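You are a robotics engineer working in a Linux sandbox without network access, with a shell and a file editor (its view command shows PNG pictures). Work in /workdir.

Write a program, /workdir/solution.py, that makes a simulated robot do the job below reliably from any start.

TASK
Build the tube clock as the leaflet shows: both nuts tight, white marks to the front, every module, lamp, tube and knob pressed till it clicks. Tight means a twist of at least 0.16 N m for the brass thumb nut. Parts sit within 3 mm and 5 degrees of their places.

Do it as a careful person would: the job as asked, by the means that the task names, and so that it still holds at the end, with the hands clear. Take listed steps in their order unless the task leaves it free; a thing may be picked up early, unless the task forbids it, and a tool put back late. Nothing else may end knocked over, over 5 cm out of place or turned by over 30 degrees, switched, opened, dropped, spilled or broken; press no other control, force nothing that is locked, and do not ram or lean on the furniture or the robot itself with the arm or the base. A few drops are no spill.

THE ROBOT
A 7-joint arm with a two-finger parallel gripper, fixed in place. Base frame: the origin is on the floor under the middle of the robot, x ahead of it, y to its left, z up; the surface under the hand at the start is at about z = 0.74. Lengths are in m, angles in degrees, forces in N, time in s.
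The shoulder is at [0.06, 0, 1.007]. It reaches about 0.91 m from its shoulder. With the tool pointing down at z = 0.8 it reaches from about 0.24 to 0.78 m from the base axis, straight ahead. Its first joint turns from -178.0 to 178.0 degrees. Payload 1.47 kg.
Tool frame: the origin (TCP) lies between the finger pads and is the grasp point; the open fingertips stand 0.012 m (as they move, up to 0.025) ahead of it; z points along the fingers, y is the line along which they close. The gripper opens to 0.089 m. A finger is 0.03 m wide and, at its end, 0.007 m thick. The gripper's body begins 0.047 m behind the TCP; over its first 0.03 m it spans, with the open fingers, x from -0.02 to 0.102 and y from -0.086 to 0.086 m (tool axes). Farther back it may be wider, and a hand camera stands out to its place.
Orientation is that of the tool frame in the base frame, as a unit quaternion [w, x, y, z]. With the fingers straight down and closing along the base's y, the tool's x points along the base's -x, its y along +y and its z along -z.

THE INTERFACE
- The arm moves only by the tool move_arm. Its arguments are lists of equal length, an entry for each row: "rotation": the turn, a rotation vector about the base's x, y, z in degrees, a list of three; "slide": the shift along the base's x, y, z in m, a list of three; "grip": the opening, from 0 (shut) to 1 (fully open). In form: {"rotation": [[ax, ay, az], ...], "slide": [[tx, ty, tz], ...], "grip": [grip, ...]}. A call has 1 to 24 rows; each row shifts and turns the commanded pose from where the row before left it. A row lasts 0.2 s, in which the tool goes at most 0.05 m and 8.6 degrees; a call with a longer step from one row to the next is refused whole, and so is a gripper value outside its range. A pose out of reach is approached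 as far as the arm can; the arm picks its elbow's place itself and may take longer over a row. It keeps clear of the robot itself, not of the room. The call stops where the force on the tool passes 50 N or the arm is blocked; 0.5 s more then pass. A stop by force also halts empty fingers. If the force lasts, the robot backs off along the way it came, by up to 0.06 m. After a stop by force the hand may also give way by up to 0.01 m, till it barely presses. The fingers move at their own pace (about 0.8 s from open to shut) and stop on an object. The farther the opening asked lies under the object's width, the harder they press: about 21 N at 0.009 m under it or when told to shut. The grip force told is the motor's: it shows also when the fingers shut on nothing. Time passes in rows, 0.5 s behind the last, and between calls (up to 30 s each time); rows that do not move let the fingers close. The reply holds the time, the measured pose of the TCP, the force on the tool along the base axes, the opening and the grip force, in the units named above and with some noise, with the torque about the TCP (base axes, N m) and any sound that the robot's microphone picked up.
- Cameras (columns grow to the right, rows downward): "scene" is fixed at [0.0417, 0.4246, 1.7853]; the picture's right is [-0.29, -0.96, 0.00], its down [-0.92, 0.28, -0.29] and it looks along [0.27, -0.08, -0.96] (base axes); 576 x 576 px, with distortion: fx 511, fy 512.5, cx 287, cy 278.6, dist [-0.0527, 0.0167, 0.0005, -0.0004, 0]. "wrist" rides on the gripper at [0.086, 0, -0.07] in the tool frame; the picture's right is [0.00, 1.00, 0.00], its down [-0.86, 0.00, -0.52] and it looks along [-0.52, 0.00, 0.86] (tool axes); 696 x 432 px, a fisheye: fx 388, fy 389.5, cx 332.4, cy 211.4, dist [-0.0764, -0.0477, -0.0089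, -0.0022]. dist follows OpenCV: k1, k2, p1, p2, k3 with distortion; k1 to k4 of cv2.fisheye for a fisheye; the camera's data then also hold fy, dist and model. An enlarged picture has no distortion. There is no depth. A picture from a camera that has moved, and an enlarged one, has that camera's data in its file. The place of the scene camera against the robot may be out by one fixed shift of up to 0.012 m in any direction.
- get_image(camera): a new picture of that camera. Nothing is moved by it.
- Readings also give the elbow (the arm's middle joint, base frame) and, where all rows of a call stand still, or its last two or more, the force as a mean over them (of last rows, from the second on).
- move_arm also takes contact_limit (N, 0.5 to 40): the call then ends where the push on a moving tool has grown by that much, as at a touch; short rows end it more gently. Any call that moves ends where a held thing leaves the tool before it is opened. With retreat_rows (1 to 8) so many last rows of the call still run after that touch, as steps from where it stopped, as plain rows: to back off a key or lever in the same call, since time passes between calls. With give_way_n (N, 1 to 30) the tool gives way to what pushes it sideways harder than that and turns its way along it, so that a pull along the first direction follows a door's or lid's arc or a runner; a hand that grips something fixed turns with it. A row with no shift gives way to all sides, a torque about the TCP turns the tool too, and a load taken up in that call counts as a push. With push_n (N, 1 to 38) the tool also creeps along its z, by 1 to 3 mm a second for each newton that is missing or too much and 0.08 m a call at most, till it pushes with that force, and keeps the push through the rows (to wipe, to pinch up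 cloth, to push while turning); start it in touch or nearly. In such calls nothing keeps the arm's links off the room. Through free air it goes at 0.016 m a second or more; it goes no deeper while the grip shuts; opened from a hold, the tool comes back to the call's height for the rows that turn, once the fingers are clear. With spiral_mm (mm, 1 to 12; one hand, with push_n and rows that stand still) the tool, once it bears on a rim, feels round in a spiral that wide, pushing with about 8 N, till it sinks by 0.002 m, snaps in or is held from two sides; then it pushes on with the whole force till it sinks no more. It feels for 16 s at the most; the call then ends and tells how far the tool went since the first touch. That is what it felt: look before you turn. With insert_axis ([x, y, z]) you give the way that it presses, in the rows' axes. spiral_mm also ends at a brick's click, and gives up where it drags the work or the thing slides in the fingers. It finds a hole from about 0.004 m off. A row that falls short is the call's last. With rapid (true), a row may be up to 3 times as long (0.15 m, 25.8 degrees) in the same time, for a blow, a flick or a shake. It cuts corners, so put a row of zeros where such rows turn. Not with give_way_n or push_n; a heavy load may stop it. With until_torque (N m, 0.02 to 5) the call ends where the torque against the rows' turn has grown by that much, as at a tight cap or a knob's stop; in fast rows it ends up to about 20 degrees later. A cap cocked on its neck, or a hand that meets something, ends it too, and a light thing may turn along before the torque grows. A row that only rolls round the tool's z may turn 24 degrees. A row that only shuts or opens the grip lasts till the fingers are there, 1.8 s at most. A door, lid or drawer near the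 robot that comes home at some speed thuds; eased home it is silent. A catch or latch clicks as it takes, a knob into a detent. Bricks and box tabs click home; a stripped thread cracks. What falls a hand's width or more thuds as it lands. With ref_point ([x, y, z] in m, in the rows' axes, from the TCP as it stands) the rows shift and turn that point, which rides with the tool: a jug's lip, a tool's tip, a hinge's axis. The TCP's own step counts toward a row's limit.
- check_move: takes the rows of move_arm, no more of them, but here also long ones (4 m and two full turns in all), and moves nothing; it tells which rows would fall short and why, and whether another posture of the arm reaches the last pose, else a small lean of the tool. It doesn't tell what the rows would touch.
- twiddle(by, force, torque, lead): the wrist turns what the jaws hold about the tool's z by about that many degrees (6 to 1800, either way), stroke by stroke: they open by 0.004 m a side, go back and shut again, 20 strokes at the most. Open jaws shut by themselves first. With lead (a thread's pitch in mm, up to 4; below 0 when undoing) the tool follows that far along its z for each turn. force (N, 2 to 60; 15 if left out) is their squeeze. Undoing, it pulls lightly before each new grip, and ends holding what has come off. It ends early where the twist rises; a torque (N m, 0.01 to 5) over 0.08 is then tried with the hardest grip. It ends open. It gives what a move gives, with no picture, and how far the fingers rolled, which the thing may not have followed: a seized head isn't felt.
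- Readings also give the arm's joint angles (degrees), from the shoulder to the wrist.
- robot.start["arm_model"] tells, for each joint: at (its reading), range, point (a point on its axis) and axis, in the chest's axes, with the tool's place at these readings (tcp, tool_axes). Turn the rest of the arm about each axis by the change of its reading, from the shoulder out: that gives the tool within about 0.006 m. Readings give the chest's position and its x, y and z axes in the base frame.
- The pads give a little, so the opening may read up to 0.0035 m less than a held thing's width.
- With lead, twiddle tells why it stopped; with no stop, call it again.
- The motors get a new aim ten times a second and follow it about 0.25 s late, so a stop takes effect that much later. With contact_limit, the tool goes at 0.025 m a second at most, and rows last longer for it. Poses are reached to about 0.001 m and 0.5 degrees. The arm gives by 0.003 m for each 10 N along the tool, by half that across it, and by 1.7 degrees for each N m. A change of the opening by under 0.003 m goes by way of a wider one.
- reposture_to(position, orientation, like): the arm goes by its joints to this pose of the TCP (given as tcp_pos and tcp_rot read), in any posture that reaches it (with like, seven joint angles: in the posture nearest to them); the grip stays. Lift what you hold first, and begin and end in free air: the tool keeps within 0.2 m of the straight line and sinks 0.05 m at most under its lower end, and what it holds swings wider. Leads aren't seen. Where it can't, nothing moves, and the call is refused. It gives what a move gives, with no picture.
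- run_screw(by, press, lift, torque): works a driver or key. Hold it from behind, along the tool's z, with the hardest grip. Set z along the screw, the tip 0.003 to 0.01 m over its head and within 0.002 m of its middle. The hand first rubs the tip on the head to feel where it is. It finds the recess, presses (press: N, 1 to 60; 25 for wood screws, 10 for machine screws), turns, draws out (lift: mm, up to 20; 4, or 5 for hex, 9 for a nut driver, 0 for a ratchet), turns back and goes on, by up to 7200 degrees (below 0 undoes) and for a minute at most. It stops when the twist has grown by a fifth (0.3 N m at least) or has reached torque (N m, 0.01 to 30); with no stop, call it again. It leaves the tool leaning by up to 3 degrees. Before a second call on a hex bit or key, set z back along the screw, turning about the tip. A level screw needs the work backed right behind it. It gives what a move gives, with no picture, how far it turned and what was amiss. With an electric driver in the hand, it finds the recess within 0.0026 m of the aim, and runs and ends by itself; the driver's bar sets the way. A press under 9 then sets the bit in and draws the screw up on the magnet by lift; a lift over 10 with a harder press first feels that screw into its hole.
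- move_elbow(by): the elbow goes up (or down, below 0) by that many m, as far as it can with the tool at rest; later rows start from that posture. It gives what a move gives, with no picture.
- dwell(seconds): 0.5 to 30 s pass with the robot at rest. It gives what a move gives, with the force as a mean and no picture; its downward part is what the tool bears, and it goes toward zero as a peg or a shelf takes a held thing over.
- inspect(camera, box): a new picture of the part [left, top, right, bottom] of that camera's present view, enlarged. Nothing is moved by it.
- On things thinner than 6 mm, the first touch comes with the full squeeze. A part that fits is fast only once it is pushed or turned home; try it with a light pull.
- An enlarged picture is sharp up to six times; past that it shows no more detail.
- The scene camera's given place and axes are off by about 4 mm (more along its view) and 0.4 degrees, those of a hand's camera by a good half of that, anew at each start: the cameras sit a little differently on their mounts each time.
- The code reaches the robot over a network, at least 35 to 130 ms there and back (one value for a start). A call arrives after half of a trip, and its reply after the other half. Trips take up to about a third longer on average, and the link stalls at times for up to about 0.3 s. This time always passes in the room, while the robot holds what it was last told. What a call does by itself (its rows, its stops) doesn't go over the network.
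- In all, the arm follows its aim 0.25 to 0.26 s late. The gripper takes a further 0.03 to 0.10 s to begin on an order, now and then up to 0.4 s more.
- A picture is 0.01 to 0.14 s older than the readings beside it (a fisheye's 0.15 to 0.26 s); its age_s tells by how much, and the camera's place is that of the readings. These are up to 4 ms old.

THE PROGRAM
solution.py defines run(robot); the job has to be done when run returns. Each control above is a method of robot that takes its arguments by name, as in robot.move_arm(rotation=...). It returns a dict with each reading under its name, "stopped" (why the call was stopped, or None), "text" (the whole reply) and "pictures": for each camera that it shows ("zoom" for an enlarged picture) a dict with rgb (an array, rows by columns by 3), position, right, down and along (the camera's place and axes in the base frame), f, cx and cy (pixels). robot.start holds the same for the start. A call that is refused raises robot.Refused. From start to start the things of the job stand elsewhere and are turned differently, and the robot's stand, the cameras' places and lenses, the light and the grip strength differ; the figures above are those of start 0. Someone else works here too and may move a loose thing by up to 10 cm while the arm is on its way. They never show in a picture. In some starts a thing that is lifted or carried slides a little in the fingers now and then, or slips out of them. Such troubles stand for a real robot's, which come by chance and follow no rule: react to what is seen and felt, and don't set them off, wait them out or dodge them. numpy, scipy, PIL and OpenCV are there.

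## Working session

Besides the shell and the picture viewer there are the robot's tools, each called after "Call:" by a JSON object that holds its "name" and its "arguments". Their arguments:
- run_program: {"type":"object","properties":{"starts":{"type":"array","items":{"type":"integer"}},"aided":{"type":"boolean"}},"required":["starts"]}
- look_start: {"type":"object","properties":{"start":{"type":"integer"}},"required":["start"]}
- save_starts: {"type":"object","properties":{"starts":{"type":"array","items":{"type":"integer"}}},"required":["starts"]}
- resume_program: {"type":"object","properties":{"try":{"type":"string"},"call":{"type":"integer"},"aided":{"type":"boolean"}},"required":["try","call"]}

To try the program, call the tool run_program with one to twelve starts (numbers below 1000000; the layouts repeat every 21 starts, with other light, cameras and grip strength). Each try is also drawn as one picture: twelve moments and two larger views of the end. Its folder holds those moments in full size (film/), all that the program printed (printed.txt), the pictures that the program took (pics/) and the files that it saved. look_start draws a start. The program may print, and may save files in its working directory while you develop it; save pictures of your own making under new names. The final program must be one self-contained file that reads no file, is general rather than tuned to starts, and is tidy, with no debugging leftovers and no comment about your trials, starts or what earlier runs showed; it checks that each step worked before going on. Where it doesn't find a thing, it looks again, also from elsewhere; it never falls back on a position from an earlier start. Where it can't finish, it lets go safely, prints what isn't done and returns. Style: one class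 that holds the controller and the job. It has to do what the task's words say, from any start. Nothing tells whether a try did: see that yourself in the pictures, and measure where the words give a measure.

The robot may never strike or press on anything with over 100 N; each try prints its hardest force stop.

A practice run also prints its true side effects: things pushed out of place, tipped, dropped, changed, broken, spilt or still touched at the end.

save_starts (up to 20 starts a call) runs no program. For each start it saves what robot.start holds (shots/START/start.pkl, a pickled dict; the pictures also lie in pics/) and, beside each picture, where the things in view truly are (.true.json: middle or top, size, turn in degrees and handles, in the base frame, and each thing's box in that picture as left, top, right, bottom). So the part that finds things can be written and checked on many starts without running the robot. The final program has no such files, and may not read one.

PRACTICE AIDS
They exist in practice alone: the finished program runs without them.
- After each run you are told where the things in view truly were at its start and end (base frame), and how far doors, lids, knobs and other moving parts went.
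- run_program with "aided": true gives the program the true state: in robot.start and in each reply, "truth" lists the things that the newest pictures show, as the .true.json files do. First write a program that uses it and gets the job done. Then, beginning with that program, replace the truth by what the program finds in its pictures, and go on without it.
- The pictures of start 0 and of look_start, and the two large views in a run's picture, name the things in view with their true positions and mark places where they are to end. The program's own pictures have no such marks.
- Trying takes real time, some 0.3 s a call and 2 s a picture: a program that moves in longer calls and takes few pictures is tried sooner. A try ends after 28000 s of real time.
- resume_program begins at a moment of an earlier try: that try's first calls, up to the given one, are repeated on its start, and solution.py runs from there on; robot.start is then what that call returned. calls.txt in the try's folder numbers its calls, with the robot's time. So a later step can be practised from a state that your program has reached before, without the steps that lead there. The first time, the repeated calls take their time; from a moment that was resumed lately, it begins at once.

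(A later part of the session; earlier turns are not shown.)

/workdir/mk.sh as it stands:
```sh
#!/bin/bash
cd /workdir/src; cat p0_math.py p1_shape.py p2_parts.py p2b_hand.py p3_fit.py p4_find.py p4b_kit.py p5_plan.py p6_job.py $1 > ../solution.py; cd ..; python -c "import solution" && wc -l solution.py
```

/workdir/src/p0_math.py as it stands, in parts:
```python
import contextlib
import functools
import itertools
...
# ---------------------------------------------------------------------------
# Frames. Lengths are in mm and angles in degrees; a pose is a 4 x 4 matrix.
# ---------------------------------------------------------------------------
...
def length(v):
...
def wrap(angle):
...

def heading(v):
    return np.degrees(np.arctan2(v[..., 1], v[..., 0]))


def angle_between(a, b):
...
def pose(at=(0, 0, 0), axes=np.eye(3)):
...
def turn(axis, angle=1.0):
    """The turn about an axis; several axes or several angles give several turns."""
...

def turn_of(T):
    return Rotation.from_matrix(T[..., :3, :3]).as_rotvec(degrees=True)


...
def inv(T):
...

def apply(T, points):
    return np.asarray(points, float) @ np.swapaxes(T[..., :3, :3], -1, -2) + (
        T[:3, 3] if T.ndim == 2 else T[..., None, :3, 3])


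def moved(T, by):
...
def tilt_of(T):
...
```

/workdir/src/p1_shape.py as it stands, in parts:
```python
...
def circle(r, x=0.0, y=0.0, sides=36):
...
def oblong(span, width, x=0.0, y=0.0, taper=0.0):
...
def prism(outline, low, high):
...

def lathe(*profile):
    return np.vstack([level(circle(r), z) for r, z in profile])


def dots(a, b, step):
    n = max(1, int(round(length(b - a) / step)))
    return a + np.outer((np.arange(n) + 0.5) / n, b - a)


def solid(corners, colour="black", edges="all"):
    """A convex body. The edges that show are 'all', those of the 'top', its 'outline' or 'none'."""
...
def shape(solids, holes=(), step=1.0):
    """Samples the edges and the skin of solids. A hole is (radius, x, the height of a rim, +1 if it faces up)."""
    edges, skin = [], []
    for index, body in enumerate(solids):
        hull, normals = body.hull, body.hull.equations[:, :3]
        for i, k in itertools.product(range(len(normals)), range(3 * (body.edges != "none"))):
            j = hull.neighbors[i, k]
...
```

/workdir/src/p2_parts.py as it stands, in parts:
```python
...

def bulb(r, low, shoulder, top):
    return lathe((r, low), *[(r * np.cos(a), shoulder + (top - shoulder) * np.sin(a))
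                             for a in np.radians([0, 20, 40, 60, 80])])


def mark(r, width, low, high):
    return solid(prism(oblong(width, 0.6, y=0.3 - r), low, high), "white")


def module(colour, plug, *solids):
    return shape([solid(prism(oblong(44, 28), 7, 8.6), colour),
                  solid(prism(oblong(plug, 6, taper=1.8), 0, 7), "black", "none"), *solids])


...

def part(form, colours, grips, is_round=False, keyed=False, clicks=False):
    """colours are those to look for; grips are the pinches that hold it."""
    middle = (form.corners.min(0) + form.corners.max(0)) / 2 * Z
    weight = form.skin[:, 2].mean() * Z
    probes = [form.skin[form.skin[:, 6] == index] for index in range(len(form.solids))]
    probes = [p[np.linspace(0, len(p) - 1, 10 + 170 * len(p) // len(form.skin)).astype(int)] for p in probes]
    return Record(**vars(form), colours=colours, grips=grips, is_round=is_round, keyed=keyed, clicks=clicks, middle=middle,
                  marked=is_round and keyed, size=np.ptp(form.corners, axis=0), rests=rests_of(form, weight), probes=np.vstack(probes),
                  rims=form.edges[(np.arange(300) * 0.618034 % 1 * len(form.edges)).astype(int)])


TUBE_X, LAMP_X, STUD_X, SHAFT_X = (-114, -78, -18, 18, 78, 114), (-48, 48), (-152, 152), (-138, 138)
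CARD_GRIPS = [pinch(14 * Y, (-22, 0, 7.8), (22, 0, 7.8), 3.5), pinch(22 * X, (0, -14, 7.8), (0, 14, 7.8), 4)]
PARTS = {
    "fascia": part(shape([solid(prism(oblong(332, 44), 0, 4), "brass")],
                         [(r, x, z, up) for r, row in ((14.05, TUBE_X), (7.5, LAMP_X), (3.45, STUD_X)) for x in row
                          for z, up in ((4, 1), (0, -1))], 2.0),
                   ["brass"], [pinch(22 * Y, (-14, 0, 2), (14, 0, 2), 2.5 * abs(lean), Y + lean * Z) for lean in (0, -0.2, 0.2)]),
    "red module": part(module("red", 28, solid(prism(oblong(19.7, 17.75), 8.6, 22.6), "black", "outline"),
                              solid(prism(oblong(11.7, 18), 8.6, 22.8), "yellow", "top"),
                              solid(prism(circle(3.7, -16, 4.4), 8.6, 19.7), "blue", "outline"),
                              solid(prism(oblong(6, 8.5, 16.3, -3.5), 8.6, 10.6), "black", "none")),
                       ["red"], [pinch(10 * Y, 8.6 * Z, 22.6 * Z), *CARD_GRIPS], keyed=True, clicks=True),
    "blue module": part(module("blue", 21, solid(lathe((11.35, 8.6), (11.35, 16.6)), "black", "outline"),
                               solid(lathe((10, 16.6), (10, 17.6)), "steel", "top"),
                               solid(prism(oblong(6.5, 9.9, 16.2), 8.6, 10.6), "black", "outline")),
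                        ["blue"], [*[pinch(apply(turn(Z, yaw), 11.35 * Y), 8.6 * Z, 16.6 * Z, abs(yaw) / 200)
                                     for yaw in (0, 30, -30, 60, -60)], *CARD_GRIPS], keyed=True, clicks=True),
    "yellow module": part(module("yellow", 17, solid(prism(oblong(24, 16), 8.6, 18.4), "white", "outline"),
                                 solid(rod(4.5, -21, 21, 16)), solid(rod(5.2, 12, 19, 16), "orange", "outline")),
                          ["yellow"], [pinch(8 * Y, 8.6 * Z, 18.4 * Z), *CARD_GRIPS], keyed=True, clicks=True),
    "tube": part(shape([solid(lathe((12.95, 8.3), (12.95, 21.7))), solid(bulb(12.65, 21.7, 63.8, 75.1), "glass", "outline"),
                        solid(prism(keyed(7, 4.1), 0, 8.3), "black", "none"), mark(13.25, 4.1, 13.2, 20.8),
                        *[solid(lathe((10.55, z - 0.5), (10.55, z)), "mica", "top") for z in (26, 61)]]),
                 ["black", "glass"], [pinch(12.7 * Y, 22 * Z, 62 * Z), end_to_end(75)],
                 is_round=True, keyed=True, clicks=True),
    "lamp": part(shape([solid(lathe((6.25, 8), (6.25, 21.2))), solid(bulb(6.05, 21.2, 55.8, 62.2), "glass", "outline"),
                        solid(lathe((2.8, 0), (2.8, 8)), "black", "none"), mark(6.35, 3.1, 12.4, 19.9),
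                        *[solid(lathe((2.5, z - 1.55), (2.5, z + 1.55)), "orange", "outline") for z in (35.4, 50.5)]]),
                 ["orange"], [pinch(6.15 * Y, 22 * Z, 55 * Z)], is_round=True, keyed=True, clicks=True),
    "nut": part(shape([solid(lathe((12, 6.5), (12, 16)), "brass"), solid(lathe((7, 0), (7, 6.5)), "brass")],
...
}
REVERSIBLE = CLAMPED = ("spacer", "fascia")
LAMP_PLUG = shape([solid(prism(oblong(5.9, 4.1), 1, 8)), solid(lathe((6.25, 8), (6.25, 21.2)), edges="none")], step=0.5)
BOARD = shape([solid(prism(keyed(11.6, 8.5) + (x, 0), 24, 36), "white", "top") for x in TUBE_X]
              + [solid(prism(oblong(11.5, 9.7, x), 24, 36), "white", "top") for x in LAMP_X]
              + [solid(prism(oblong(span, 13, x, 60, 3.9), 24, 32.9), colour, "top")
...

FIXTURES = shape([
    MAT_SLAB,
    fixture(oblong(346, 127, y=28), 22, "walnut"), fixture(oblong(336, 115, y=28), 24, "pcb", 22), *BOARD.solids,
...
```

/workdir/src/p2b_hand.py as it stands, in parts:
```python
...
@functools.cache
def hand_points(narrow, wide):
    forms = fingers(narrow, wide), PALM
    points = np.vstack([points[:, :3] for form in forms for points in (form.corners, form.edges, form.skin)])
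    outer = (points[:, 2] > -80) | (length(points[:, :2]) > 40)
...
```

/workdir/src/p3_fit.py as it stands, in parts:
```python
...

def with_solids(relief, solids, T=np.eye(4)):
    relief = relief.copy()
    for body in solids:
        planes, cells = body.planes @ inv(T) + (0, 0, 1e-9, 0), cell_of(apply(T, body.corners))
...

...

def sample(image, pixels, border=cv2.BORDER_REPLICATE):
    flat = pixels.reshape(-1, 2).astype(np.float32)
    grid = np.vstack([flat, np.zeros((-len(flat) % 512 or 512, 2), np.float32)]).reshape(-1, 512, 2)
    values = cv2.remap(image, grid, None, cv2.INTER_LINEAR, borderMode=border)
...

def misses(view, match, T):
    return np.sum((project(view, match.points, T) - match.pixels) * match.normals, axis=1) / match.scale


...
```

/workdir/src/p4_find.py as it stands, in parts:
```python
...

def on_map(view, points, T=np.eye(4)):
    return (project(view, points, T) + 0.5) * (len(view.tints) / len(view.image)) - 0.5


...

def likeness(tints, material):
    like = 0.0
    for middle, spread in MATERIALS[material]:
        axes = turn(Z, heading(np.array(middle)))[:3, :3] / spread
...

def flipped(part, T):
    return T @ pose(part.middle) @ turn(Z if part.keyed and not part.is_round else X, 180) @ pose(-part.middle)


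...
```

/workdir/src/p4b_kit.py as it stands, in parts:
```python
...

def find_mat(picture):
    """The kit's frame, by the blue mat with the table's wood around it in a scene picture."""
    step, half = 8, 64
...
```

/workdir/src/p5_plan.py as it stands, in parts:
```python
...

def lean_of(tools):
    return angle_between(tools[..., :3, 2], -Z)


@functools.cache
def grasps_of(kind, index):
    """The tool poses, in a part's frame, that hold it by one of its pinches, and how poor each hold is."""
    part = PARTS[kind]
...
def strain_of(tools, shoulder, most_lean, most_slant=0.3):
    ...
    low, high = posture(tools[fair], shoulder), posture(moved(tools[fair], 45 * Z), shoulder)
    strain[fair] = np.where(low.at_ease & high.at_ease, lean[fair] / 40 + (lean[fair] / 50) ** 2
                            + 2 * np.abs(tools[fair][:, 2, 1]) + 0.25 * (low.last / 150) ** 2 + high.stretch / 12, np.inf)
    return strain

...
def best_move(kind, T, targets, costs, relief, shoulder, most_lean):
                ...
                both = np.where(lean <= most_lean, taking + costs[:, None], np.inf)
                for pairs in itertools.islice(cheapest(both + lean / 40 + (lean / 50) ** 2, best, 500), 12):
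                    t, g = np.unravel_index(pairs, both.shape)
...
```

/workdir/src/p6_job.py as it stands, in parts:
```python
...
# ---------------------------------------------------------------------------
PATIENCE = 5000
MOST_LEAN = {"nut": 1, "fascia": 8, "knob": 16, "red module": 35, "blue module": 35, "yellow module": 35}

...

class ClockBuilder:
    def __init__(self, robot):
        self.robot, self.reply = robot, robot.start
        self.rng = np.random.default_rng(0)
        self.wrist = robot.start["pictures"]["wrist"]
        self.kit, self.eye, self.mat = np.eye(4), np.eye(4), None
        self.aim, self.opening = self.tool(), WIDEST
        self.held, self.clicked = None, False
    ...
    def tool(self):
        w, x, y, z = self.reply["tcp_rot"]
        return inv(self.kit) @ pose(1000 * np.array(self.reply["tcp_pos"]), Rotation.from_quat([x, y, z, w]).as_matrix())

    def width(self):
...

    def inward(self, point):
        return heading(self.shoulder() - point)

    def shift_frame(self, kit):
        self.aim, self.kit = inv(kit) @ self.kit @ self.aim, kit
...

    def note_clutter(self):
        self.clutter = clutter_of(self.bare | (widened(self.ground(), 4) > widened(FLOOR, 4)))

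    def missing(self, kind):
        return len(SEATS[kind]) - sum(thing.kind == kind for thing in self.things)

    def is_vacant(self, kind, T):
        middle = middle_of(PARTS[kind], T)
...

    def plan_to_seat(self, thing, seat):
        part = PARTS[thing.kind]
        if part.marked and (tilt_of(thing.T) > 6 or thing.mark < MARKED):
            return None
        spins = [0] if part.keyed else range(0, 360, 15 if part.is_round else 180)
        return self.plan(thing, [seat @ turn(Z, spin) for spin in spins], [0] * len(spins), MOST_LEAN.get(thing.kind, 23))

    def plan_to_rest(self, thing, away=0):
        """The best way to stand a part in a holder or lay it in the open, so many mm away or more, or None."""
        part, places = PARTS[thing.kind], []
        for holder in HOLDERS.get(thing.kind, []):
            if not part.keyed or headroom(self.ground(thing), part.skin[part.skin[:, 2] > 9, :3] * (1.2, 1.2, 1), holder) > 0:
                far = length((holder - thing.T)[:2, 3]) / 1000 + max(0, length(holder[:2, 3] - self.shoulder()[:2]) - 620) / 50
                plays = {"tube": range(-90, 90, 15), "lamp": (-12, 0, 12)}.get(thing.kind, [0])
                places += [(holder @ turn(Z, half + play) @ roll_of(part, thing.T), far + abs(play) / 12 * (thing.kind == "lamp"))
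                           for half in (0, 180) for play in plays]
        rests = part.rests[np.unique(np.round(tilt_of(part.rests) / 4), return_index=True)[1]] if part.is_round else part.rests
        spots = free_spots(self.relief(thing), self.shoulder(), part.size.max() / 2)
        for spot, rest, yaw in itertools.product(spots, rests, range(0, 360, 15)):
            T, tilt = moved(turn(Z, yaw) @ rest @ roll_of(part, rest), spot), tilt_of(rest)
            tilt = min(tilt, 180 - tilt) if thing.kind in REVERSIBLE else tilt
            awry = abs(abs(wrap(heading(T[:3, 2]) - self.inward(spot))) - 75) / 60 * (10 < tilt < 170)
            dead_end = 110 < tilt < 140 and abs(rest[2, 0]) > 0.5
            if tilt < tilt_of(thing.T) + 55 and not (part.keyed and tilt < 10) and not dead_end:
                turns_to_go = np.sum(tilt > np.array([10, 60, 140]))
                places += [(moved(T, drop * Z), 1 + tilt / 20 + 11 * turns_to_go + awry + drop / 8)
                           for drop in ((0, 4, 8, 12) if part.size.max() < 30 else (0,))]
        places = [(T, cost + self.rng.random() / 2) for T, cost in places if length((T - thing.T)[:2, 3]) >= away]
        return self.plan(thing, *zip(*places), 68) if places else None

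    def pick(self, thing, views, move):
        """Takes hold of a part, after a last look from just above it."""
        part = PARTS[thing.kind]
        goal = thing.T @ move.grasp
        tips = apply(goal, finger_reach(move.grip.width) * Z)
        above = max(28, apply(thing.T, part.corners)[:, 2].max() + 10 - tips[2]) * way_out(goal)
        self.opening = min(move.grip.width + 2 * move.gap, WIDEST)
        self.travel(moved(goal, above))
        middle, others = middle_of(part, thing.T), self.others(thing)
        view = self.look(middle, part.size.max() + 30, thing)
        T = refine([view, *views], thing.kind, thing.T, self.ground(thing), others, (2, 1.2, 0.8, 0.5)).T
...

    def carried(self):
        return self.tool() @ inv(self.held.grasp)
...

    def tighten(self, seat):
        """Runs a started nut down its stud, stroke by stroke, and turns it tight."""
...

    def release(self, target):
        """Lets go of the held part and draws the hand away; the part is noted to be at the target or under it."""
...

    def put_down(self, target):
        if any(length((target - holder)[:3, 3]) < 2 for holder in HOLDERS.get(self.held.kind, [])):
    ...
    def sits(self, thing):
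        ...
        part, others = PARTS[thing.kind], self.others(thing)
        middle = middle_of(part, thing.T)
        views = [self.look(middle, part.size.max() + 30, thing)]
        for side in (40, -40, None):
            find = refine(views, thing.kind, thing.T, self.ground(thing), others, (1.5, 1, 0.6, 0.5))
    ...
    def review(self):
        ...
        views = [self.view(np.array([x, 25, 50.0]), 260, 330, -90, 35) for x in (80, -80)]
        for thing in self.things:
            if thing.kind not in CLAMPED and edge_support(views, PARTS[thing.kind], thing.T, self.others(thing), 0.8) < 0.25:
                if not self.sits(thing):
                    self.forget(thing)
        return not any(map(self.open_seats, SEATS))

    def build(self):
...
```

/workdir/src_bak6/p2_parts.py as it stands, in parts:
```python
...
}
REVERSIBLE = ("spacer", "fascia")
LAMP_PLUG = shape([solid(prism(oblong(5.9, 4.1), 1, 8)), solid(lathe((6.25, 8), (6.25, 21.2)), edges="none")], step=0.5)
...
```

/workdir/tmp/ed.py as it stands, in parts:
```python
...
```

```bash
cd /workdir; cp -r src src_bak7; cd tmp; cat > e.py <<'EOF'
from ed import *
span('p6_job.py','    def tighten(self, seat):','    def release(self','''    def twist_home(self, seat, torque):
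        """Turns a nut on till the twist reaches the torque; tells whether it did. The fingers end open."""
        self.regrip(seat)
        held, self.held = self.held, None
        self.call("twiddle", by=90, force=21, torque=torque, lead=NUT_PITCH)
        self.held = held
        return "torque" in str(self.reply["stopped"])

    def tighten(self, seat):
        """Runs a started nut down its stud, stroke by stroke, and turns it tight, with a margin that the grip allows."""
        angles = 22.0 * np.arange(1, 11)
        for stroke in range(16):
            self.regrip(seat)
            is_down = not self.follow(self.aim @ pose(np.outer(angles / 360 * NUT_PITCH, Z)) @ turn(Z, angles),
                                      until_torque=0.1)
            if is_down and any(self.twist_home(seat, margin * TIGHT) for margin in (1.45, 1.2)):
                return
        raise Trouble("the nut didn't get tight")

''')
sub('p6_job.py','''PATIENCE = 5000
''','''PATIENCE = 5000  # s
TIGHT = 0.16  # N m
NUT_PITCH = 1.0
# How far the tool may lean from the vertical while it seats a part.
''')
EOF
python e.py; cd ..; ./mk.sh; awk 'length>120 {print FILENAME": "FNR": "$0}' src/p*.py
```

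```text
1826 solution.py
src/p2_parts.py: 46:     return Record(across=across, ends=np.array([start, end], float), cost=cost, closing=closing, width=2 * across @ closing)
src/p2_parts.py: 59:     return Record(**vars(form), colours=colours, grips=grips, is_round=is_round, keyed=keyed, clicks=clicks, middle=middle,
src/p2_parts.py: 60:                   marked=is_round and keyed, size=np.ptp(form.corners, axis=0), rests=rests_of(form, weight), probes=np.vstack(probes),
src/p2_parts.py: 70:                    ["brass"], [pinch(22 * Y, (-14, 0, 2), (14, 0, 2), 2.5 * abs(lean), Y + lean * Z) for lean in (0, -0.2, 0.2)]),
src/p2_parts.py: 84:     "tube": part(shape([solid(lathe((12.95, 8.3), (12.95, 21.7))), solid(bulb(12.65, 21.7, 63.8, 75.1), "glass", "outline"),
src/p2_parts.py: 96:     "knob": part(shape([solid(lathe((11.2, 0), (11.2, 15.5), (10, 17.3)), "cream")], [(7.5, 0, 17.3, 1), (3.2, 0, 0, -1)]),
src/p4_find.py: 75:         bare = np.maximum(likeness(view.tints, "mat"), likeness(view.tints, "wood") * ~silhouette(view, [MAT_SLAB], margin=-2))
src/p4_find.py: 172:         strength, straight = (cv2.GaussianBlur(edges, (0, 0), part.size[1] / 3) for edges in (length(view.grain), view.grain))
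src/p4_find.py: 193:     poses = turn(Z, rng.uniform(0, 360, count)) @ turn(lean) @ part.rests[rng.choice(len(odds), count, p=odds / odds.sum())]
src/p4_find.py: 198:     poses = moved(poses, -np.outer(np.choose(np.arange(count) % 2, [headroom(floor, points, poses) for floor in floors]), Z))
src/p4_find.py: 275:     finds = [free, fitted(settled(kind, free.T, ground), False, spans[1:]), fitted(settled(kind, T, ground), False, spans)]
src/p4_find.py: 296:     if kind == "lamp" and contrast < MARKED and tilt_of(find.T) > 45:  # Its flat plug tells its turn, but for a half turn.
src/p4b_kit.py: 33:             merit = sum(cv2.filter2D(np.float32(votes), -1, np.float32(zone / zone.sum()), borderType=cv2.BORDER_CONSTANT)
src/p5_plan.py: 7:     """For tool poses (z up), with the elbow high: the end joints' angles, how stretched the arm is, and if it is at ease."""
src/p5_plan.py: 66:     on_edges = (kind == "tube") & (spins % 30 == 0)  # A tube has twelve sides, and keeps its turn best between two flats.
src/p5_plan.py: 81:                             + 2 * np.abs(tools[fair][:, 2, 1]) + 0.25 * (low.last / 150) ** 2 + high.stretch / 12, np.inf)
src/p5_plan.py: 130:                         vars(best).update(cost=cost[k], grip=grip, gap=gap, grasp=grasps[chosen[g[k]]], target=targets[t[k]])
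src/p5_plan.py: 138:     merit = np.minimum(room, radius + 25) + np.minimum(open_air, 100) / 3 - np.abs(length(CELLS - shoulder[:2]) - 470) / 12
src/p5_plan.py: 156:         (0, 15, -15, 30, -30, 50, -50, 75, -75, 110, -110, 150, -150), (0, -8, 8, -18, 18), (1, 1.25, 1.6), (0, 30, -30, 65, -65)))).T
src/p5_plan.py: 173:     return pose(start[:3, 3] + np.outer(shares, way), (turn(turn_of(lean), shares) @ start @ turn(Z, roll * shares))[:, :3, :3])
src/p6_job.py: 32:         return inv(self.kit) @ pose(1000 * np.array(self.reply["tcp_pos"]), Rotation.from_quat([x, y, z, w]).as_matrix())
src/p6_job.py: 93:                 self.call("reposture_to", position=((self.kit @ goal)[:3, 3] / 1000).tolist(), orientation=self.reply["tcp_rot"],
src/p6_job.py: 142:         pixel = np.clip(cv2.fisheye.projectPoints(ahead[None, None], *lens_of(self.wrist))[0].ravel(), half, frame - half)
src/p6_job.py: 307:         return self.plan(thing, [seat @ turn(Z, spin) for spin in spins], [0] * len(spins), MOST_LEAN.get(thing.kind, 23))
src/p6_job.py: 313:             if not part.keyed or headroom(self.ground(thing), part.skin[part.skin[:, 2] > 9, :3] * (1.2, 1.2, 1), holder) > 0:
src/p6_job.py: 314:                 far = length((holder - thing.T)[:2, 3]) / 1000 + max(0, length(holder[:2, 3] - self.shoulder()[:2]) - 620) / 50
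src/p6_job.py: 316:                 places += [(holder @ turn(Z, half + play) @ roll_of(part, thing.T), far + abs(play) / 12 * (thing.kind == "lamp"))
src/p6_job.py: 318:         rests = part.rests[np.unique(np.round(tilt_of(part.rests) / 4), return_index=True)[1]] if part.is_round else part.rests
src/p6_job.py: 467:         """Runs a started nut down its stud, stroke by stroke, and turns it tight, with a margin that the grip allows."""
src/p6_job.py: 518:         """Once only, eases aside a large low thing, like a basket, that keeps the fingers from a part. Tells if it did."""
src/p6_job.py: 528:         self.bare |= bare_table([self.view(middle, 240, 300, side, 20) for side in self.inward(middle) + np.array([-30, 30])])
src/p6_job.py: 553:         cost = strain_of(tools, self.shoulder(), 25) + np.repeat(costs, len(side) // len(sides)) + back / 10 + (roll % 180 == 0)
src/p6_job.py: 595:                 views.append(self.view(middle, part.size.max() + 30, 220 + part.size.max() / 3, self.inward(middle) + side, 40, thing))
src/p6_job.py: 659:             self.attempt(*(begun[0] if begun else (nearest, min(seats, key=lambda seat: length((seat - nearest.T)[:2, 3])))))
src/p6_job.py: 666:             if thing.kind not in CLAMPED and edge_support(views, PARTS[thing.kind], thing.T, self.others(thing), 0.8) < 0.25:
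```

```bash
cd /workdir/tmp; cat > e.py <<'EOF'
from ed import *
# ---- p0
sub('p0_math.py','import contextlib\n','''"""Builds the tube clock.

The scene camera shows where the mat is. The hand camera then finds the clock's board, calibrates itself on it, and
finds the loose parts by fitting models of their shapes to its pictures. Each part is looked at again just before it is
taken and while it is held. A part that can't go to its seat as it lies is first stood up or turned over, and one that
is lost is sought anew. A step counts as done by its click, by its twist or by a look.

Lengths are in mm and angles in degrees; a pose is a 4 x 4 matrix.
"""
import contextlib
''')
sub('p0_math.py','# Frames. Lengths are in mm and angles in degrees; a pose is a 4 x 4 matrix.','# Frames. Most of these functions also take whole arrays of vectors or poses.')
sub('p0_math.py','''def heading(v):
''','''def heading(v):
    """The direction of a vector as seen from above."""
''')
sub('p0_math.py','''def turn_of(T):
''','''def turn_of(T):
    """A pose's rotation vector."""
''')
sub('p0_math.py','''def apply(T, points):
    return np.asarray(points, float) @ np.swapaxes(T[..., :3, :3], -1, -2) + (
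        T[:3, 3] if T.ndim == 2 else T[..., None, :3, 3])
''','''def apply(T, points):
    origin = T[:3, 3] if T.ndim == 2 else T[..., None, :3, 3]
    return np.asarray(points, float) @ np.swapaxes(T[..., :3, :3], -1, -2) + origin
''')
# ---- p1
sub('p1_shape.py','''def lathe(*profile):
''','''def lathe(*profile):
    """The corners of a round body, from (radius, height) pairs."""
''')
sub('p1_shape.py','''def dots(a, b, step):
''','''def dots(a, b, step):
    """Points about a step apart between a and b."""
''')
sub('p1_shape.py','''    """Samples the edges and the skin of solids. A hole is (radius, x, the height of a rim, +1 if it faces up)."""
''','''    """Samples the edges and the skin of solids. A hole is (radius, x, the height of a rim, +1 if it faces up).

    An edge sample holds its point, its direction, the normals of its two faces and whether it is sharp.
    A skin sample holds its point, its normal and the index of its solid."""
''')
# ---- p2
sub('p2_parts.py','''    return Record(across=across, ends=np.array([start, end], float), cost=cost, closing=closing, width=2 * across @ closing)
''','''    return Record(across=across, ends=np.array([start, end], float), cost=cost, closing=closing,
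                  width=2 * across @ closing)
''')
span('p2_parts.py','def part(form','REVERSIBLE =','''def part(form, colours, grips, is_round=False, keyed=False, clicks=False):
    """A kind of part, with the colours to look for and the pinches that hold it. A keyed one has a front."""
    middle = (form.corners.min(0) + form.corners.max(0)) / 2 * Z
    probes = [form.skin[form.skin[:, 6] == index] for index in range(len(form.solids))]
    probes = [p[np.linspace(0, len(p) - 1, 10 + 170 * len(p) // len(form.skin)).astype(int)] for p in probes]
    return Record(**vars(form), colours=colours, grips=grips, is_round=is_round, keyed=keyed, clicks=clicks,
                  marked=is_round and keyed, middle=middle, size=np.ptp(form.corners, axis=0),
                  rests=rests_of(form, form.skin[:, 2].mean() * Z), probes=np.vstack(probes),
                  rims=form.edges[(np.arange(300) * 0.618034 % 1 * len(form.edges)).astype(int)])


TUBE_X, LAMP_X, STUD_X, SHAFT_X = (-114, -78, -18, 18, 78, 114), (-48, 48), (-152, 152), (-138, 138)
CARD_GRIPS = [pinch(14 * Y, (-22, 0, 7.8), (22, 0, 7.8), 3.5), pinch(22 * X, (0, -14, 7.8), (0, 14, 7.8), 4)]
PARTS = {
    "fascia": part(
        shape([solid(prism(oblong(332, 44), 0, 4), "brass")],
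              [(r, x, z, up) for r, row in ((14.05, TUBE_X), (7.5, LAMP_X), (3.45, STUD_X)) for x in row
               for z, up in ((4, 1), (0, -1))], 2.0),
        ["brass"], [pinch(22 * Y, (-14, 0, 2), (14, 0, 2), 2.5 * abs(lean), Y + lean * Z) for lean in (0, -0.2, 0.2)]),
    "red module": part(
        module("red", 28,
               solid(prism(oblong(19.7, 17.75), 8.6, 22.6), "black", "outline"),
               solid(prism(oblong(11.7, 18), 8.6, 22.8), "yellow", "top"),
               solid(prism(circle(3.7, -16, 4.4), 8.6, 19.7), "blue", "outline"),
               solid(prism(oblong(6, 8.5, 16.3, -3.5), 8.6, 10.6), "black", "none")),
        ["red"], [pinch(10 * Y, 8.6 * Z, 22.6 * Z), *CARD_GRIPS], keyed=True, clicks=True),
    "blue module": part(
        module("blue", 21,
               solid(lathe((11.35, 8.6), (11.35, 16.6)), "black", "outline"),
               solid(lathe((10, 16.6), (10, 17.6)), "steel", "top"),
               solid(prism(oblong(6.5, 9.9, 16.2), 8.6, 10.6), "black", "outline")),
        ["blue"], [*[pinch(apply(turn(Z, yaw), 11.35 * Y), 8.6 * Z, 16.6 * Z, abs(yaw) / 200)
                     for yaw in (0, 30, -30, 60, -60)], *CARD_GRIPS], keyed=True, clicks=True),
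    "yellow module": part(
        module("yellow", 17,
               solid(prism(oblong(24, 16), 8.6, 18.4), "white", "outline"),
               solid(rod(4.5, -21, 21, 16)),
               solid(rod(5.2, 12, 19, 16), "orange", "outline")),
        ["yellow"], [pinch(8 * Y, 8.6 * Z, 18.4 * Z), *CARD_GRIPS], keyed=True, clicks=True),
    "tube": part(
        shape([solid(lathe((12.95, 8.3), (12.95, 21.7))),
               solid(bulb(12.65, 21.7, 63.8, 75.1), "glass", "outline"),
               solid(prism(keyed(7, 4.1), 0, 8.3), "black", "none"),
               mark(13.25, 4.1, 13.2, 20.8),
               *[solid(lathe((10.55, z - 0.5), (10.55, z)), "mica", "top") for z in (26, 61)]]),
        ["black", "glass"], [pinch(12.7 * Y, 22 * Z, 62 * Z), end_to_end(75)], is_round=True, keyed=True, clicks=True),
    "lamp": part(
        shape([solid(lathe((6.25, 8), (6.25, 21.2))),
               solid(bulb(6.05, 21.2, 55.8, 62.2), "glass", "outline"),
               solid(lathe((2.8, 0), (2.8, 8)), "black", "none"),
               mark(6.35, 3.1, 12.4, 19.9),
               *[solid(lathe((2.5, z - 1.55), (2.5, z + 1.55)), "orange", "outline") for z in (35.4, 50.5)]]),
        ["orange"], [pinch(6.15 * Y, 22 * Z, 55 * Z)], is_round=True, keyed=True, clicks=True),
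    "nut": part(
        shape([solid(lathe((12, 6.5), (12, 16)), "brass"), solid(lathe((7, 0), (7, 6.5)), "brass")],
              [(3, 0, 16, 1), (3, 0, 0, -1)]),
        ["brass"], [pinch(12 * Y, 6.5 * Z, 16 * Z), end_to_end(16)], is_round=True),
    "knob": part(
        shape([solid(lathe((11.2, 0), (11.2, 15.5), (10, 17.3)), "cream")], [(7.5, 0, 17.3, 1), (3.2, 0, 0, -1)]),
        ["cream"], [pinch(11.1 * Y, 0 * Z, 15.5 * Z), end_to_end(17.3)], is_round=True, clicks=True),
    "spacer": part(
        shape([solid(lathe((6.8, 0), (6.8, 14)), "brass")], [(3.9, 0, 14, 1), (3.9, 0, 0, -1)]),
        ["brass"], [pinch(6.8 * Y, 0 * Z, 14 * Z), end_to_end(14)], is_round=True)}
# The parts that may go in either way up.
''')
sub('p2_parts.py','REVERSIBLE = CLAMPED = (','REVERSIBLE = (')
sub('p2_parts.py','''LAMP_PLUG = shape([solid(prism(oblong(5.9, 4.1), 1, 8)), solid(lathe((6.25, 8), (6.25, 21.2)), edges="none")], step=0.5)
BOARD = shape(''','''LAMP_PLUG = shape([solid(prism(oblong(5.9, 4.1), 1, 8)), solid(lathe((6.25, 8), (6.25, 21.2)), edges="none")], step=0.5)
# The sockets and headers, by which the clock is found.
BOARD = shape(''')
sub('p2_parts.py','''FIXTURES = shape([
''','''# All that stays where it is: the mat, the clock's base with its chocks, studs and shafts, and the parts' holders.
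FIXTURES = shape([
''')
sub('p2_parts.py','''def bulb(r, low, shoulder, top):
''','''def bulb(r, low, shoulder, top):
    """A glass cylinder with a domed top."""
''')
sub('p2_parts.py','''def mark(r, width, low, high):
''','''def mark(r, width, low, high):
    """The white stripe on the front of a tube's or lamp's base."""
''')
sub('p2_parts.py','''def module(colour, plug, *solids):
''','''def module(colour, plug, *solids):
    """A coloured card with a plug that long under it and the solids on it."""
''')
# ---- p2b
sub('p2b_hand.py','''def hand_points(narrow, wide):
''','''def hand_points(narrow, wide):
    """Points on the outside of the hand, for telling what it would touch."""
''')
# ---- p3
sub('p3_fit.py','''def with_solids(relief, solids, T=np.eye(4)):
''','''def with_solids(relief, solids, T=np.eye(4)):
    """A copy of the relief with the solids standing in it, at the pose T."""
''')
sub('p3_fit.py','''def sample(image, pixels, border=cv2.BORDER_REPLICATE):
''','''def sample(image, pixels, border=cv2.BORDER_REPLICATE):
    """An image's values at an array of pixels, interpolated."""
''')
sub('p3_fit.py','''def misses(view, match, T):
''','''def misses(view, match, T):
    """How many mm the model's edges, at the pose T, lie beside their matches."""
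''')
# ---- p4
sub('p4_find.py','''        bare = np.maximum(likeness(view.tints, "mat"), likeness(view.tints, "wood") * ~silhouette(view, [MAT_SLAB], margin=-2))
''','''        off_mat = ~silhouette(view, [MAT_SLAB], margin=-2)
        bare = np.maximum(likeness(view.tints, "mat"), likeness(view.tints, "wood") * off_mat)
''')
sub('p4_find.py','''        strength, straight = (cv2.GaussianBlur(edges, (0, 0), part.size[1] / 3) for edges in (length(view.grain), view.grain))
''','''        # A part has edges of several directions around it.
        strength, straight = (cv2.GaussianBlur(edges, (0, 0), part.size[1] / 3)
                              for edges in (length(view.grain), view.grain))
''')
sub('p4_find.py','''    poses = turn(Z, rng.uniform(0, 360, count)) @ turn(lean) @ part.rests[rng.choice(len(odds), count, p=odds / odds.sum())]
''','''    poses = turn(Z, rng.uniform(0, 360, count)) @ turn(lean)
    poses = poses @ part.rests[rng.choice(len(odds), count, p=odds / odds.sum())]
''')
sub('p4_find.py','''    poses = moved(poses, -np.outer(np.choose(np.arange(count) % 2, [headroom(floor, points, poses) for floor in floors]), Z))
''','''    drops = np.choose(np.arange(count) % 2, [headroom(floor, points, poses) for floor in floors])
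    poses = moved(poses, -np.outer(drops, Z))
''')
sub('p4_find.py','''    finds = [free, fitted(settled(kind, free.T, ground), False, spans[1:]), fitted(settled(kind, T, ground), False, spans)]
''','''    finds = [free, fitted(settled(kind, free.T, ground), False, spans[1:]),
             fitted(settled(kind, T, ground), False, spans)]
''')
sub('p4_find.py','''    if kind == "lamp" and contrast < MARKED and tilt_of(find.T) > 45:  # Its flat plug tells its turn, but for a half turn.
''','''    if kind == "lamp" and contrast < MARKED and tilt_of(find.T) > 45:
        # Its flat plug tells its turn, but for a half turn.
''')
sub('p4_find.py','''def on_map(view, points, T=np.eye(4)):
''','''def on_map(view, points, T=np.eye(4)):
    """Where points lie in the view's small maps."""
''')
sub('p4_find.py','''def likeness(tints, material):
''','''def likeness(tints, material):
    """How much each tint looks like the material, from 0 to 1."""
''')
sub('p4_find.py','''def flipped(part, T):
''','''def flipped(part, T):
    """The pose with a module back to front, or with any other part upside down."""
''')
# ---- p4b
sub('p4b_kit.py','''            merit = sum(cv2.filter2D(np.float32(votes), -1, np.float32(zone / zone.sum()), borderType=cv2.BORDER_CONSTANT)
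                        for votes, zone in ((mat - 0.5 * wood, beyond < 0), (0.4 * wood, (beyond > 0) & (beyond < 40))))
''','''            merit = mean_over(mat - 0.5 * wood, beyond < 0) + mean_over(0.4 * wood, (beyond > 0) & (beyond < 40))
''')
sub('p4b_kit.py','''def find_mat(picture):
''','''def mean_over(votes, zone):
    """For each cell, the mean of the votes in a zone around it."""
    return cv2.filter2D(np.float32(votes), -1, np.float32(zone / zone.sum()), borderType=cv2.BORDER_CONSTANT)


def find_mat(picture):
''')
# ---- p5
sub('p5_plan.py','''    """For tool poses (z up), with the elbow high: the end joints' angles, how stretched the arm is, and if it is at ease."""
''','''    """For tool poses, with the elbow high: the end joints' angles, how stretched the arm is, and if it is at ease."""
''')
sub('p5_plan.py','''    on_edges = (kind == "tube") & (spins % 30 == 0)  # A tube has twelve sides, and keeps its turn best between two flats.
    return (turn(Z, spins)[:, None] @ grasps[keep]).reshape(-1, 4, 4), np.add.outer(0.9 * on_edges, cost[keep]).ravel()
''','''    # A tube has twelve sides, and keeps its turn best between two flats.
    on_edges = (kind == "tube") & (spins % 30 == 0)
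    return (turn(Z, spins)[:, None] @ grasps[keep]).reshape(-1, 4, 4), np.add.outer(0.9 * on_edges, cost[keep]).ravel()
''')
sub('p5_plan.py','''    strain[fair] = np.where(low.at_ease & high.at_ease, lean[fair] / 40 + (lean[fair] / 50) ** 2
                            + 2 * np.abs(tools[fair][:, 2, 1]) + 0.25 * (low.last / 150) ** 2 + high.stretch / 12, np.inf)
''','''    cost = lean_cost(lean[fair]) + 2 * np.abs(tools[fair][:, 2, 1]) + 0.25 * (low.last / 150) ** 2 + high.stretch / 12
    strain[fair] = np.where(low.at_ease & high.at_ease, cost, np.inf)
''')
sub('p5_plan.py','''def lean_of(tools):
    return angle_between(tools[..., :3, 2], -Z)
''','''def lean_of(tools):
    return angle_between(tools[..., :3, 2], -Z)


def lean_cost(lean):
    return lean / 40 + (lean / 50) ** 2
''')
sub('p5_plan.py','cheapest(both + lean / 40 + (lean / 50) ** 2, best, 500)','cheapest(both + lean_cost(lean), best, 500)')
sub('p5_plan.py','''                        vars(best).update(cost=cost[k], grip=grip, gap=gap, grasp=grasps[chosen[g[k]]], target=targets[t[k]])
''','''                        vars(best).update(cost=cost[k], grip=grip, gap=gap, grasp=grasps[chosen[g[k]]],
                                          target=targets[t[k]])
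''')
sub('p5_plan.py','''    merit = np.minimum(room, radius + 25) + np.minimum(open_air, 100) / 3 - np.abs(length(CELLS - shoulder[:2]) - 470) / 12
''','''    awkward = np.abs(length(CELLS - shoulder[:2]) - 470)
    merit = np.minimum(room, radius + 25) + np.minimum(open_air, 100) / 3 - awkward / 12
''')
sub('p5_plan.py','''        (0, 15, -15, 30, -30, 50, -50, 75, -75, 110, -110, 150, -150), (0, -8, 8, -18, 18), (1, 1.25, 1.6), (0, 30, -30, 65, -65)))).T
''','''        (0, 15, -15, 30, -30, 50, -50, 75, -75, 110, -110, 150, -150), (0, -8, 8, -18, 18), (1, 1.25, 1.6),
        (0, 30, -30, 65, -65)))).T
''')
sub('p5_plan.py','''    return pose(start[:3, 3] + np.outer(shares, way), (turn(turn_of(lean), shares) @ start @ turn(Z, roll * shares))[:, :3, :3])
''','''    turns = turn(turn_of(lean), shares) @ start @ turn(Z, roll * shares)
    return pose(start[:3, 3] + np.outer(shares, way), turns[:, :3, :3])
''')
# ---- p6
sub('p6_job.py','''class ClockBuilder:
''','''class ClockBuilder:
    """A 'thing' is a part that has been found: its kind, its pose T, its mark's contrast and whether it is done.

    A 'move' is a plan for a thing: the pinch (grip), the tool's pose on the part (grasp), the fingers' gap on each side
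    and the part's target pose. While the part is in the hand, its move is 'held'."""

''')
sub('p6_job.py','''        w, x, y, z = self.reply["tcp_rot"]
        return inv(self.kit) @ pose(1000 * np.array(self.reply["tcp_pos"]), Rotation.from_quat([x, y, z, w]).as_matrix())
''','''        axes = Rotation.from_quat(np.roll(self.reply["tcp_rot"], -1)).as_matrix()
        return inv(self.kit) @ pose(1000 * np.array(self.reply["tcp_pos"]), axes)
''')
sub('p6_job.py','''    def inward(self, point):
''','''    def inward(self, point):
        """The direction from a point toward the robot."""
''')
sub('p6_job.py','''                self.call("reposture_to", position=((self.kit @ goal)[:3, 3] / 1000).tolist(), orientation=self.reply["tcp_rot"],
''','''                self.call("reposture_to", position=((self.kit @ goal)[:3, 3] / 1000).tolist(),
                          orientation=self.reply["tcp_rot"],
''')
sub('p6_job.py','''        pixel = np.clip(cv2.fisheye.projectPoints(ahead[None, None], *lens_of(self.wrist))[0].ravel(), half, frame - half)
''','''        pixel = cv2.fisheye.projectPoints(ahead[None, None], *lens_of(self.wrist))[0].ravel()
        pixel = np.clip(pixel, half, frame - half)
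''')
span('p6_job.py','    def plan_to_seat(self','    def pick(self','''    def plan_to_seat(self, thing, seat):
        """The best way to take a part straight to its seat, or None."""
        part = PARTS[thing.kind]
        if part.marked and (tilt_of(thing.T) > 6 or thing.mark < MARKED):
            return None
        seats = seat @ turn(Z, [0] if part.keyed else range(0, 360, 15 if part.is_round else 180))
        return self.plan(thing, seats, np.zeros(len(seats)), MOST_LEAN.get(thing.kind, 23))

    def holder_places(self, thing):
        """Yields the poses in which a part could stand in a free holder, with their costs."""
        part = PARTS[thing.kind]
        body = part.skin[part.skin[:, 2] > 9, :3] * (1.2, 1.2, 1)
        plays = {"tube": range(-90, 90, 15), "lamp": (-12, 0, 12)}.get(thing.kind, [0])
        for holder in HOLDERS.get(thing.kind, []):
            if not part.keyed or headroom(self.ground(thing), body, holder) > 0:
                reach = length(holder[:2, 3] - self.shoulder()[:2])
                far = length((holder - thing.T)[:2, 3]) / 1000 + max(0, reach - 620) / 50
                for half, play in itertools.product((0, 180), plays):
                    T = holder @ turn(Z, half + play) @ roll_of(part, thing.T)
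                    yield T, far + abs(play) / 12 * (thing.kind == "lamp")

    def open_places(self, thing):
        """Yields the poses in which a part could be left on the mat; the nearer to upright, the lower their costs."""
        part, rests = PARTS[thing.kind], PARTS[thing.kind].rests
        if part.is_round:
            rests = rests[np.unique(np.round(tilt_of(rests) / 4), return_index=True)[1]]
        spots = free_spots(self.relief(thing), self.shoulder(), part.size.max() / 2)
        for spot, rest, yaw in itertools.product(spots, rests, range(0, 360, 15)):
            T, tilt = moved(turn(Z, yaw) @ rest @ roll_of(part, rest), spot), tilt_of(rest)
            tilt = min(tilt, 180 - tilt) if thing.kind in REVERSIBLE else tilt
            awry = abs(abs(wrap(heading(T[:3, 2]) - self.inward(spot))) - 75) / 60 * (10 < tilt < 170)
            dead_end = 110 < tilt < 140 and abs(rest[2, 0]) > 0.5
            if tilt < tilt_of(thing.T) + 55 and not (part.keyed and tilt < 10) and not dead_end:
                turns_to_go = np.sum(tilt > np.array([10, 60, 140]))
                for drop in (0, 4, 8, 12) if part.size.max() < 30 else (0,):
                    yield moved(T, drop * Z), 1 + tilt / 20 + 11 * turns_to_go + awry + drop / 8

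    def plan_to_rest(self, thing, away=0):
        """The best way to stand a part in a holder or lay it in the open, so many mm away or more, or None."""
        places = [(T, cost + self.rng.random() / 2) for T, cost in (*self.holder_places(thing), *self.open_places(thing))
                  if length((T - thing.T)[:2, 3]) >= away]
        return self.plan(thing, *zip(*places), 68) if places else None

''')
sub('p6_job.py','''        """Runs a started nut down its stud, stroke by stroke, and turns it tight, with a margin that the grip allows."""
''','''        """Runs a started nut down its stud, stroke by stroke, and turns it tight with as much margin as holds."""
''')
sub('p6_job.py','''        """Once only, eases aside a large low thing, like a basket, that keeps the fingers from a part. Tells if it did."""
''','''        """Once only, eases a large low thing, like a basket, a little way from a part. Tells whether it did."""
''')
sub('p6_job.py','''        self.bare |= bare_table([self.view(middle, 240, 300, side, 20) for side in self.inward(middle) + np.array([-30, 30])])
''','''        self.bare |= bare_table([self.view(middle, 240, 300, self.inward(middle) + side, 20) for side in (-30, 30)])
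''')
sub('p6_job.py','''        cost = strain_of(tools, self.shoulder(), 25) + np.repeat(costs, len(side) // len(sides)) + back / 10 + (roll % 180 == 0)
''','''        cost = np.repeat(costs, len(side) // len(sides)) + back / 10 + (roll % 180 == 0)
        cost += strain_of(tools, self.shoulder(), 25)
''')
sub('p6_job.py','''        middle = middle_of(part, thing.T)
        views = [self.look(middle, part.size.max() + 30, thing)]
''','''        middle, size = middle_of(part, thing.T), part.size.max()
        views = [self.look(middle, size + 30, thing)]
''')
sub('p6_job.py','''                views.append(self.view(middle, part.size.max() + 30, 220 + part.size.max() / 3, self.inward(middle) + side, 40, thing))
''','''                views.append(self.view(middle, size + 30, 220 + size / 3, self.inward(middle) + side, 40, thing))
''')
sub('p6_job.py','''            self.attempt(*(begun[0] if begun else (nearest, min(seats, key=lambda seat: length((seat - nearest.T)[:2, 3])))))
''','''            nearest_seat = min(seats, key=lambda seat: length((seat - nearest.T)[:2, 3]))
            self.attempt(*(begun[0] if begun else (nearest, nearest_seat)))
''')
span('p6_job.py','        for thing in self.things:\n            if thing.kind not in CLAMPED','        return not any(map','''        for thing in self.things:
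            clamped = thing.kind in ("spacer", "fascia")
            shows = edge_support(views, PARTS[thing.kind], thing.T, self.others(thing), 0.8) > 0.25
            if not (clamped or shows or self.sits(thing)):
                self.forget(thing)
''')
for name,doc in (('def note_clutter(self):','Takes whatever is neither bare table, nor kit, nor a known part for something to keep clear of.'),
  ('def missing(self, kind):','How many parts of a kind haven\'t been found.'),
  ('def is_vacant(self, kind, T):','Whether no known part is where this one is thought to be.'),
  ('def carried(self):','The pose of the held part.'),
  ('def put_down(self, target):','Leaves the held part in a holder or on the mat.'),
  ('def shift_frame(self, kit):','Takes up a better estimate of the kit\'s frame.')):
    sub('p6_job.py','    '+name+'\n','    '+name+'\n        """'+doc+'"""\n')
EOF
python e.py; cd ..; ./mk.sh; awk 'length>120 {print FILENAME": "FNR": "$0}' src/p*.py; cat tmp/ch.py | head -40; cat tmp/reg.py | head -30
```

```text
1921 solution.py
src/p6_job.py: 353:         places = [(T, cost + self.rng.random() / 2) for T, cost in (*self.holder_places(thing), *self.open_places(thing))
from ld import *
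def chain(run,n,kind,T,verbose=False):
    b=load(run,n); b.gap_made=False
    t=b.loose(kind)[0]; t.T=T; t.mark=0; out=['%d'%tilt_of(T)]; t0=time.time()
    for step in range(6):
        if tilt_of(t.T)<6: t.mark=1
        m=b.plan_to_seat(t,b.open_seats(kind)[0])
        if m: out.append('SEAT(%.1f)'%m.cost); break
        m=b.plan_to_rest(t)
        if not m: out.append('STUCK'); break
        G=t.T@m.grasp
        t.T=moved(m.target,-np.clip(gap_under(kind,m.target,b.ground(t)),0,15)*Z)
        if kind in REVERSIBLE and tilt_of(t.T)>90: t.T=flipped(PARTS[kind],t.T)
        out.append('%d(%.1f w%.0f l%.0f>%.0f)'%(tilt_of(t.T),m.cost,m.grip.width,lean_of(G),lean_of(m.target@m.grasp)))
    print(kind,middle_of(PARTS[kind],T)[:2].round(),' '.join(out),'%.0fs'%(time.time()-t0),flush=True)
def state_for(run,kind):
    ns=sorted(int(p.split('_')[-1][:-3]) for p in glob.glob(f'/workdir/runs/{run}/state_*.pk'))
    for n in ns[1:]:
        b=load(run,n)
        if [k for k in SEATS if b.open_seats(k)][0]==kind: return n
if __name__=='__main__':
    run=sys.argv[1]; rng=np.random.default_rng(int(sys.argv[2]))
    for kind in sys.argv[3:]:
        part=PARTS[kind]; n=state_for(run,kind); b=load(run,n); t=b.loose(kind)[0]
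        rests=part.rests[np.unique(np.round(tilt_of(part.rests)/4),return_index=True)[1]]
        if kind=='fascia': rests=rests[:1]
        room=cv2.distanceTransform(np.uint8(b.relief(t)==0),cv2.DIST_L2,5)
        for R in rests:
            for rep in range(2):
                c=CELLS[room>min(part.size.max()/2+6,0.9*room.max())]; at=np.r_[c[rng.integers(len(c))],0]
                chain(run,n,kind,moved(turn(Z,rng.uniform(0,360))@R@(turn(Z,rng.uniform(0,360)) if kind=='lamp' and 10<tilt_of(R)<170 else np.eye(4)),at))
from ld import *
NAMES={'fascia':'fascia','red module':'red','blue module':'blue','yellow module':'yellow','tube':'digit','lamp':'colon','nut':'thumb','knob':'knob','spacer':'spacer'}
def survey_of(run):
    ns=sorted(int(p.split('_')[-1][:-3]) for p in glob.glob(f'/workdir/runs/{run}/view_*.pk'))
    L=[l.split() for l in open(f'/workdir/runs/{run}/log.txt') if ' look ' in l]
    sv=[int(l[0]) for l in L if l[-1]=='300'][:16]
    cal=[loadview(run,n) for n in ns[:6]]
    kit,eye=calibrate(cal,cal[1].kit)
    V=[loadview(run,n) for n in sv]
    for v in V: v.camera=corrected(v,kit,eye); v.hand=[(f,inv(kit)@v.kit@T) for f,T in v.hand]; v.maps={}
    truth={}
    for v in V:
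        for t in v.truth: truth[(t['name'],tuple(np.round(t['centre'],2)))]=t
    return kit,V,list(truth.values())
def check(run):
    kit,V,truth=survey_of(run)
    b=Base.__new__(Base); b.kit=kit; b.things=[]; b.rng=np.random.default_rng(0); b.reply={'chest position':np.array([0,0,1.007])}
    asked=[]
    b.examine=lambda f: asked.append(f)
    t=time.process_time()
    b.bare=bare_table(V); b.note_clutter(); b.take_stock(V)
    out=[]
    def err(f):
        return min([length(apply(inv(kit),1000*np.array(x['centre']))-middle_of(PARTS[f.kind],f.T)) for x in truth if NAMES[f.kind] in x['name']]+[999])
    print(run,'%.0fs'%(time.process_time()-t),'missing',{k:b.missing(k) for k in PARTS if b.missing(k)},'wrong',[(f.kind,middle_of(PARTS[f.kind],f.T).round(),round(err(f))) for f in b.things if err(f)>6],
          'asked',[(f.kind,round(float(f.support),2),round(err(f))) for f in asked],flush=True)
if __name__=='__main__':
    for run in sys.argv[1:]: check(run)
```

```bash
cd /workdir/tmp; cat > e.py <<'EOF'
from ed import *
sub('p6_job.py','''        places = [(T, cost + self.rng.random() / 2) for T, cost in (*self.holder_places(thing), *self.open_places(thing))
                  if length((T - thing.T)[:2, 3]) >= away]
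''','''        places = itertools.chain(self.holder_places(thing), self.open_places(thing))
        places = [(T, cost + self.rng.random() / 2) for T, cost in places if length((T - thing.T)[:2, 3]) >= away]
''')
EOF
python e.py; cd ..; ./mk.sh dev_tail.py; cd tmp; (timeout 400 python ch.py 033_start59 1 tube spacer 2>&1 | head -20) & (timeout 400 python reg.py 033_start58 033_start64 2>&1 | head); wait; python - <<'EOF'
import sys; sys.path.insert(0,'/workdir')
from solution import *
import pickle,glob
for s in (0,1,5):
    st=pickle.load(open(f'/workdir/shots/{s}/start.pkl','rb')); K=find_mat(st['pictures']['scene']); print(K[:3,3],heading(K[:3,0]))
EOF
```

```text
2013 solution.py
tube [ -10. -100.] 0 SEAT(0.1) 3s
tube [   5. -114.] 0 SEAT(0.1) 0s
tube [236. -42.] 90 90(27.8 w25 l0>0) 0(6.2 w25 l38>53) SEAT(0.2) 3s
tube [307. -53.] 90 90(27.8 w25 l0>0) 0(6.2 w25 l38>53) SEAT(0.2) 5s
tube [-86. -98.] 179 90(33.0 w25 l53>37) 0(6.1 w25 l23>68) SEAT(0.2) 15s
tube [239. -48.] 179 90(33.2 w25 l38>52) 0(6.1 w25 l23>68) SEAT(0.2) 13s
spacer [-366.   50.] 0 SEAT(1.9) 3s
spacer [-405.   48.] 0 SEAT(2.4) 0s
spacer [299. 136.] 89 89(29.4 w14 l0>0) 0(9.1 w14 l52>38) SEAT(1.2) 4s
spacer [-214.  -86.] 89 89(27.7 w14 l0>0) 0(9.1 w14 l52>38) SEAT(1.2) 5s
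spacer [-338.  -31.] 179 0(2.2 w14 l0>0) SEAT(1.2) 4s
spacer [-81. 133.] 179 0(2.2 w14 l0>0) SEAT(1.2) 5s
033_start58 35s missing {} wrong [('knob', array([365., 121.,   9.]), 999), ('knob', array([325., 108.,   9.]), 999)] asked []
033_start64 38s missing {'nut': 1} wrong [('knob', array([394., 116.,   9.]), 999), ('knob', array([325., 107.,   9.]), 999)] asked [('nut', 0.39, 1), ('nut', 0.29, 240), ('nut', 0.24, 217)]
[338.2 418.4 752. ] -46.0
[ 498.4 -250.2  752. ] -136.0
[402.4 418.2 752. ] -44.00000000000002
```

```bash
cd /workdir; ./mk.sh; grep -c "DEV\|pickle\|open(" solution.py; md5sum solution.py; rm -rf src_bak8; cp -r src src_bak8; rm -rf runs/027_* runs/034_* runs/035_* runs/036_*
```

```text
1921 solution.py
0
4801612c5268f1000f6b65dfbe1fd707  solution.py
```

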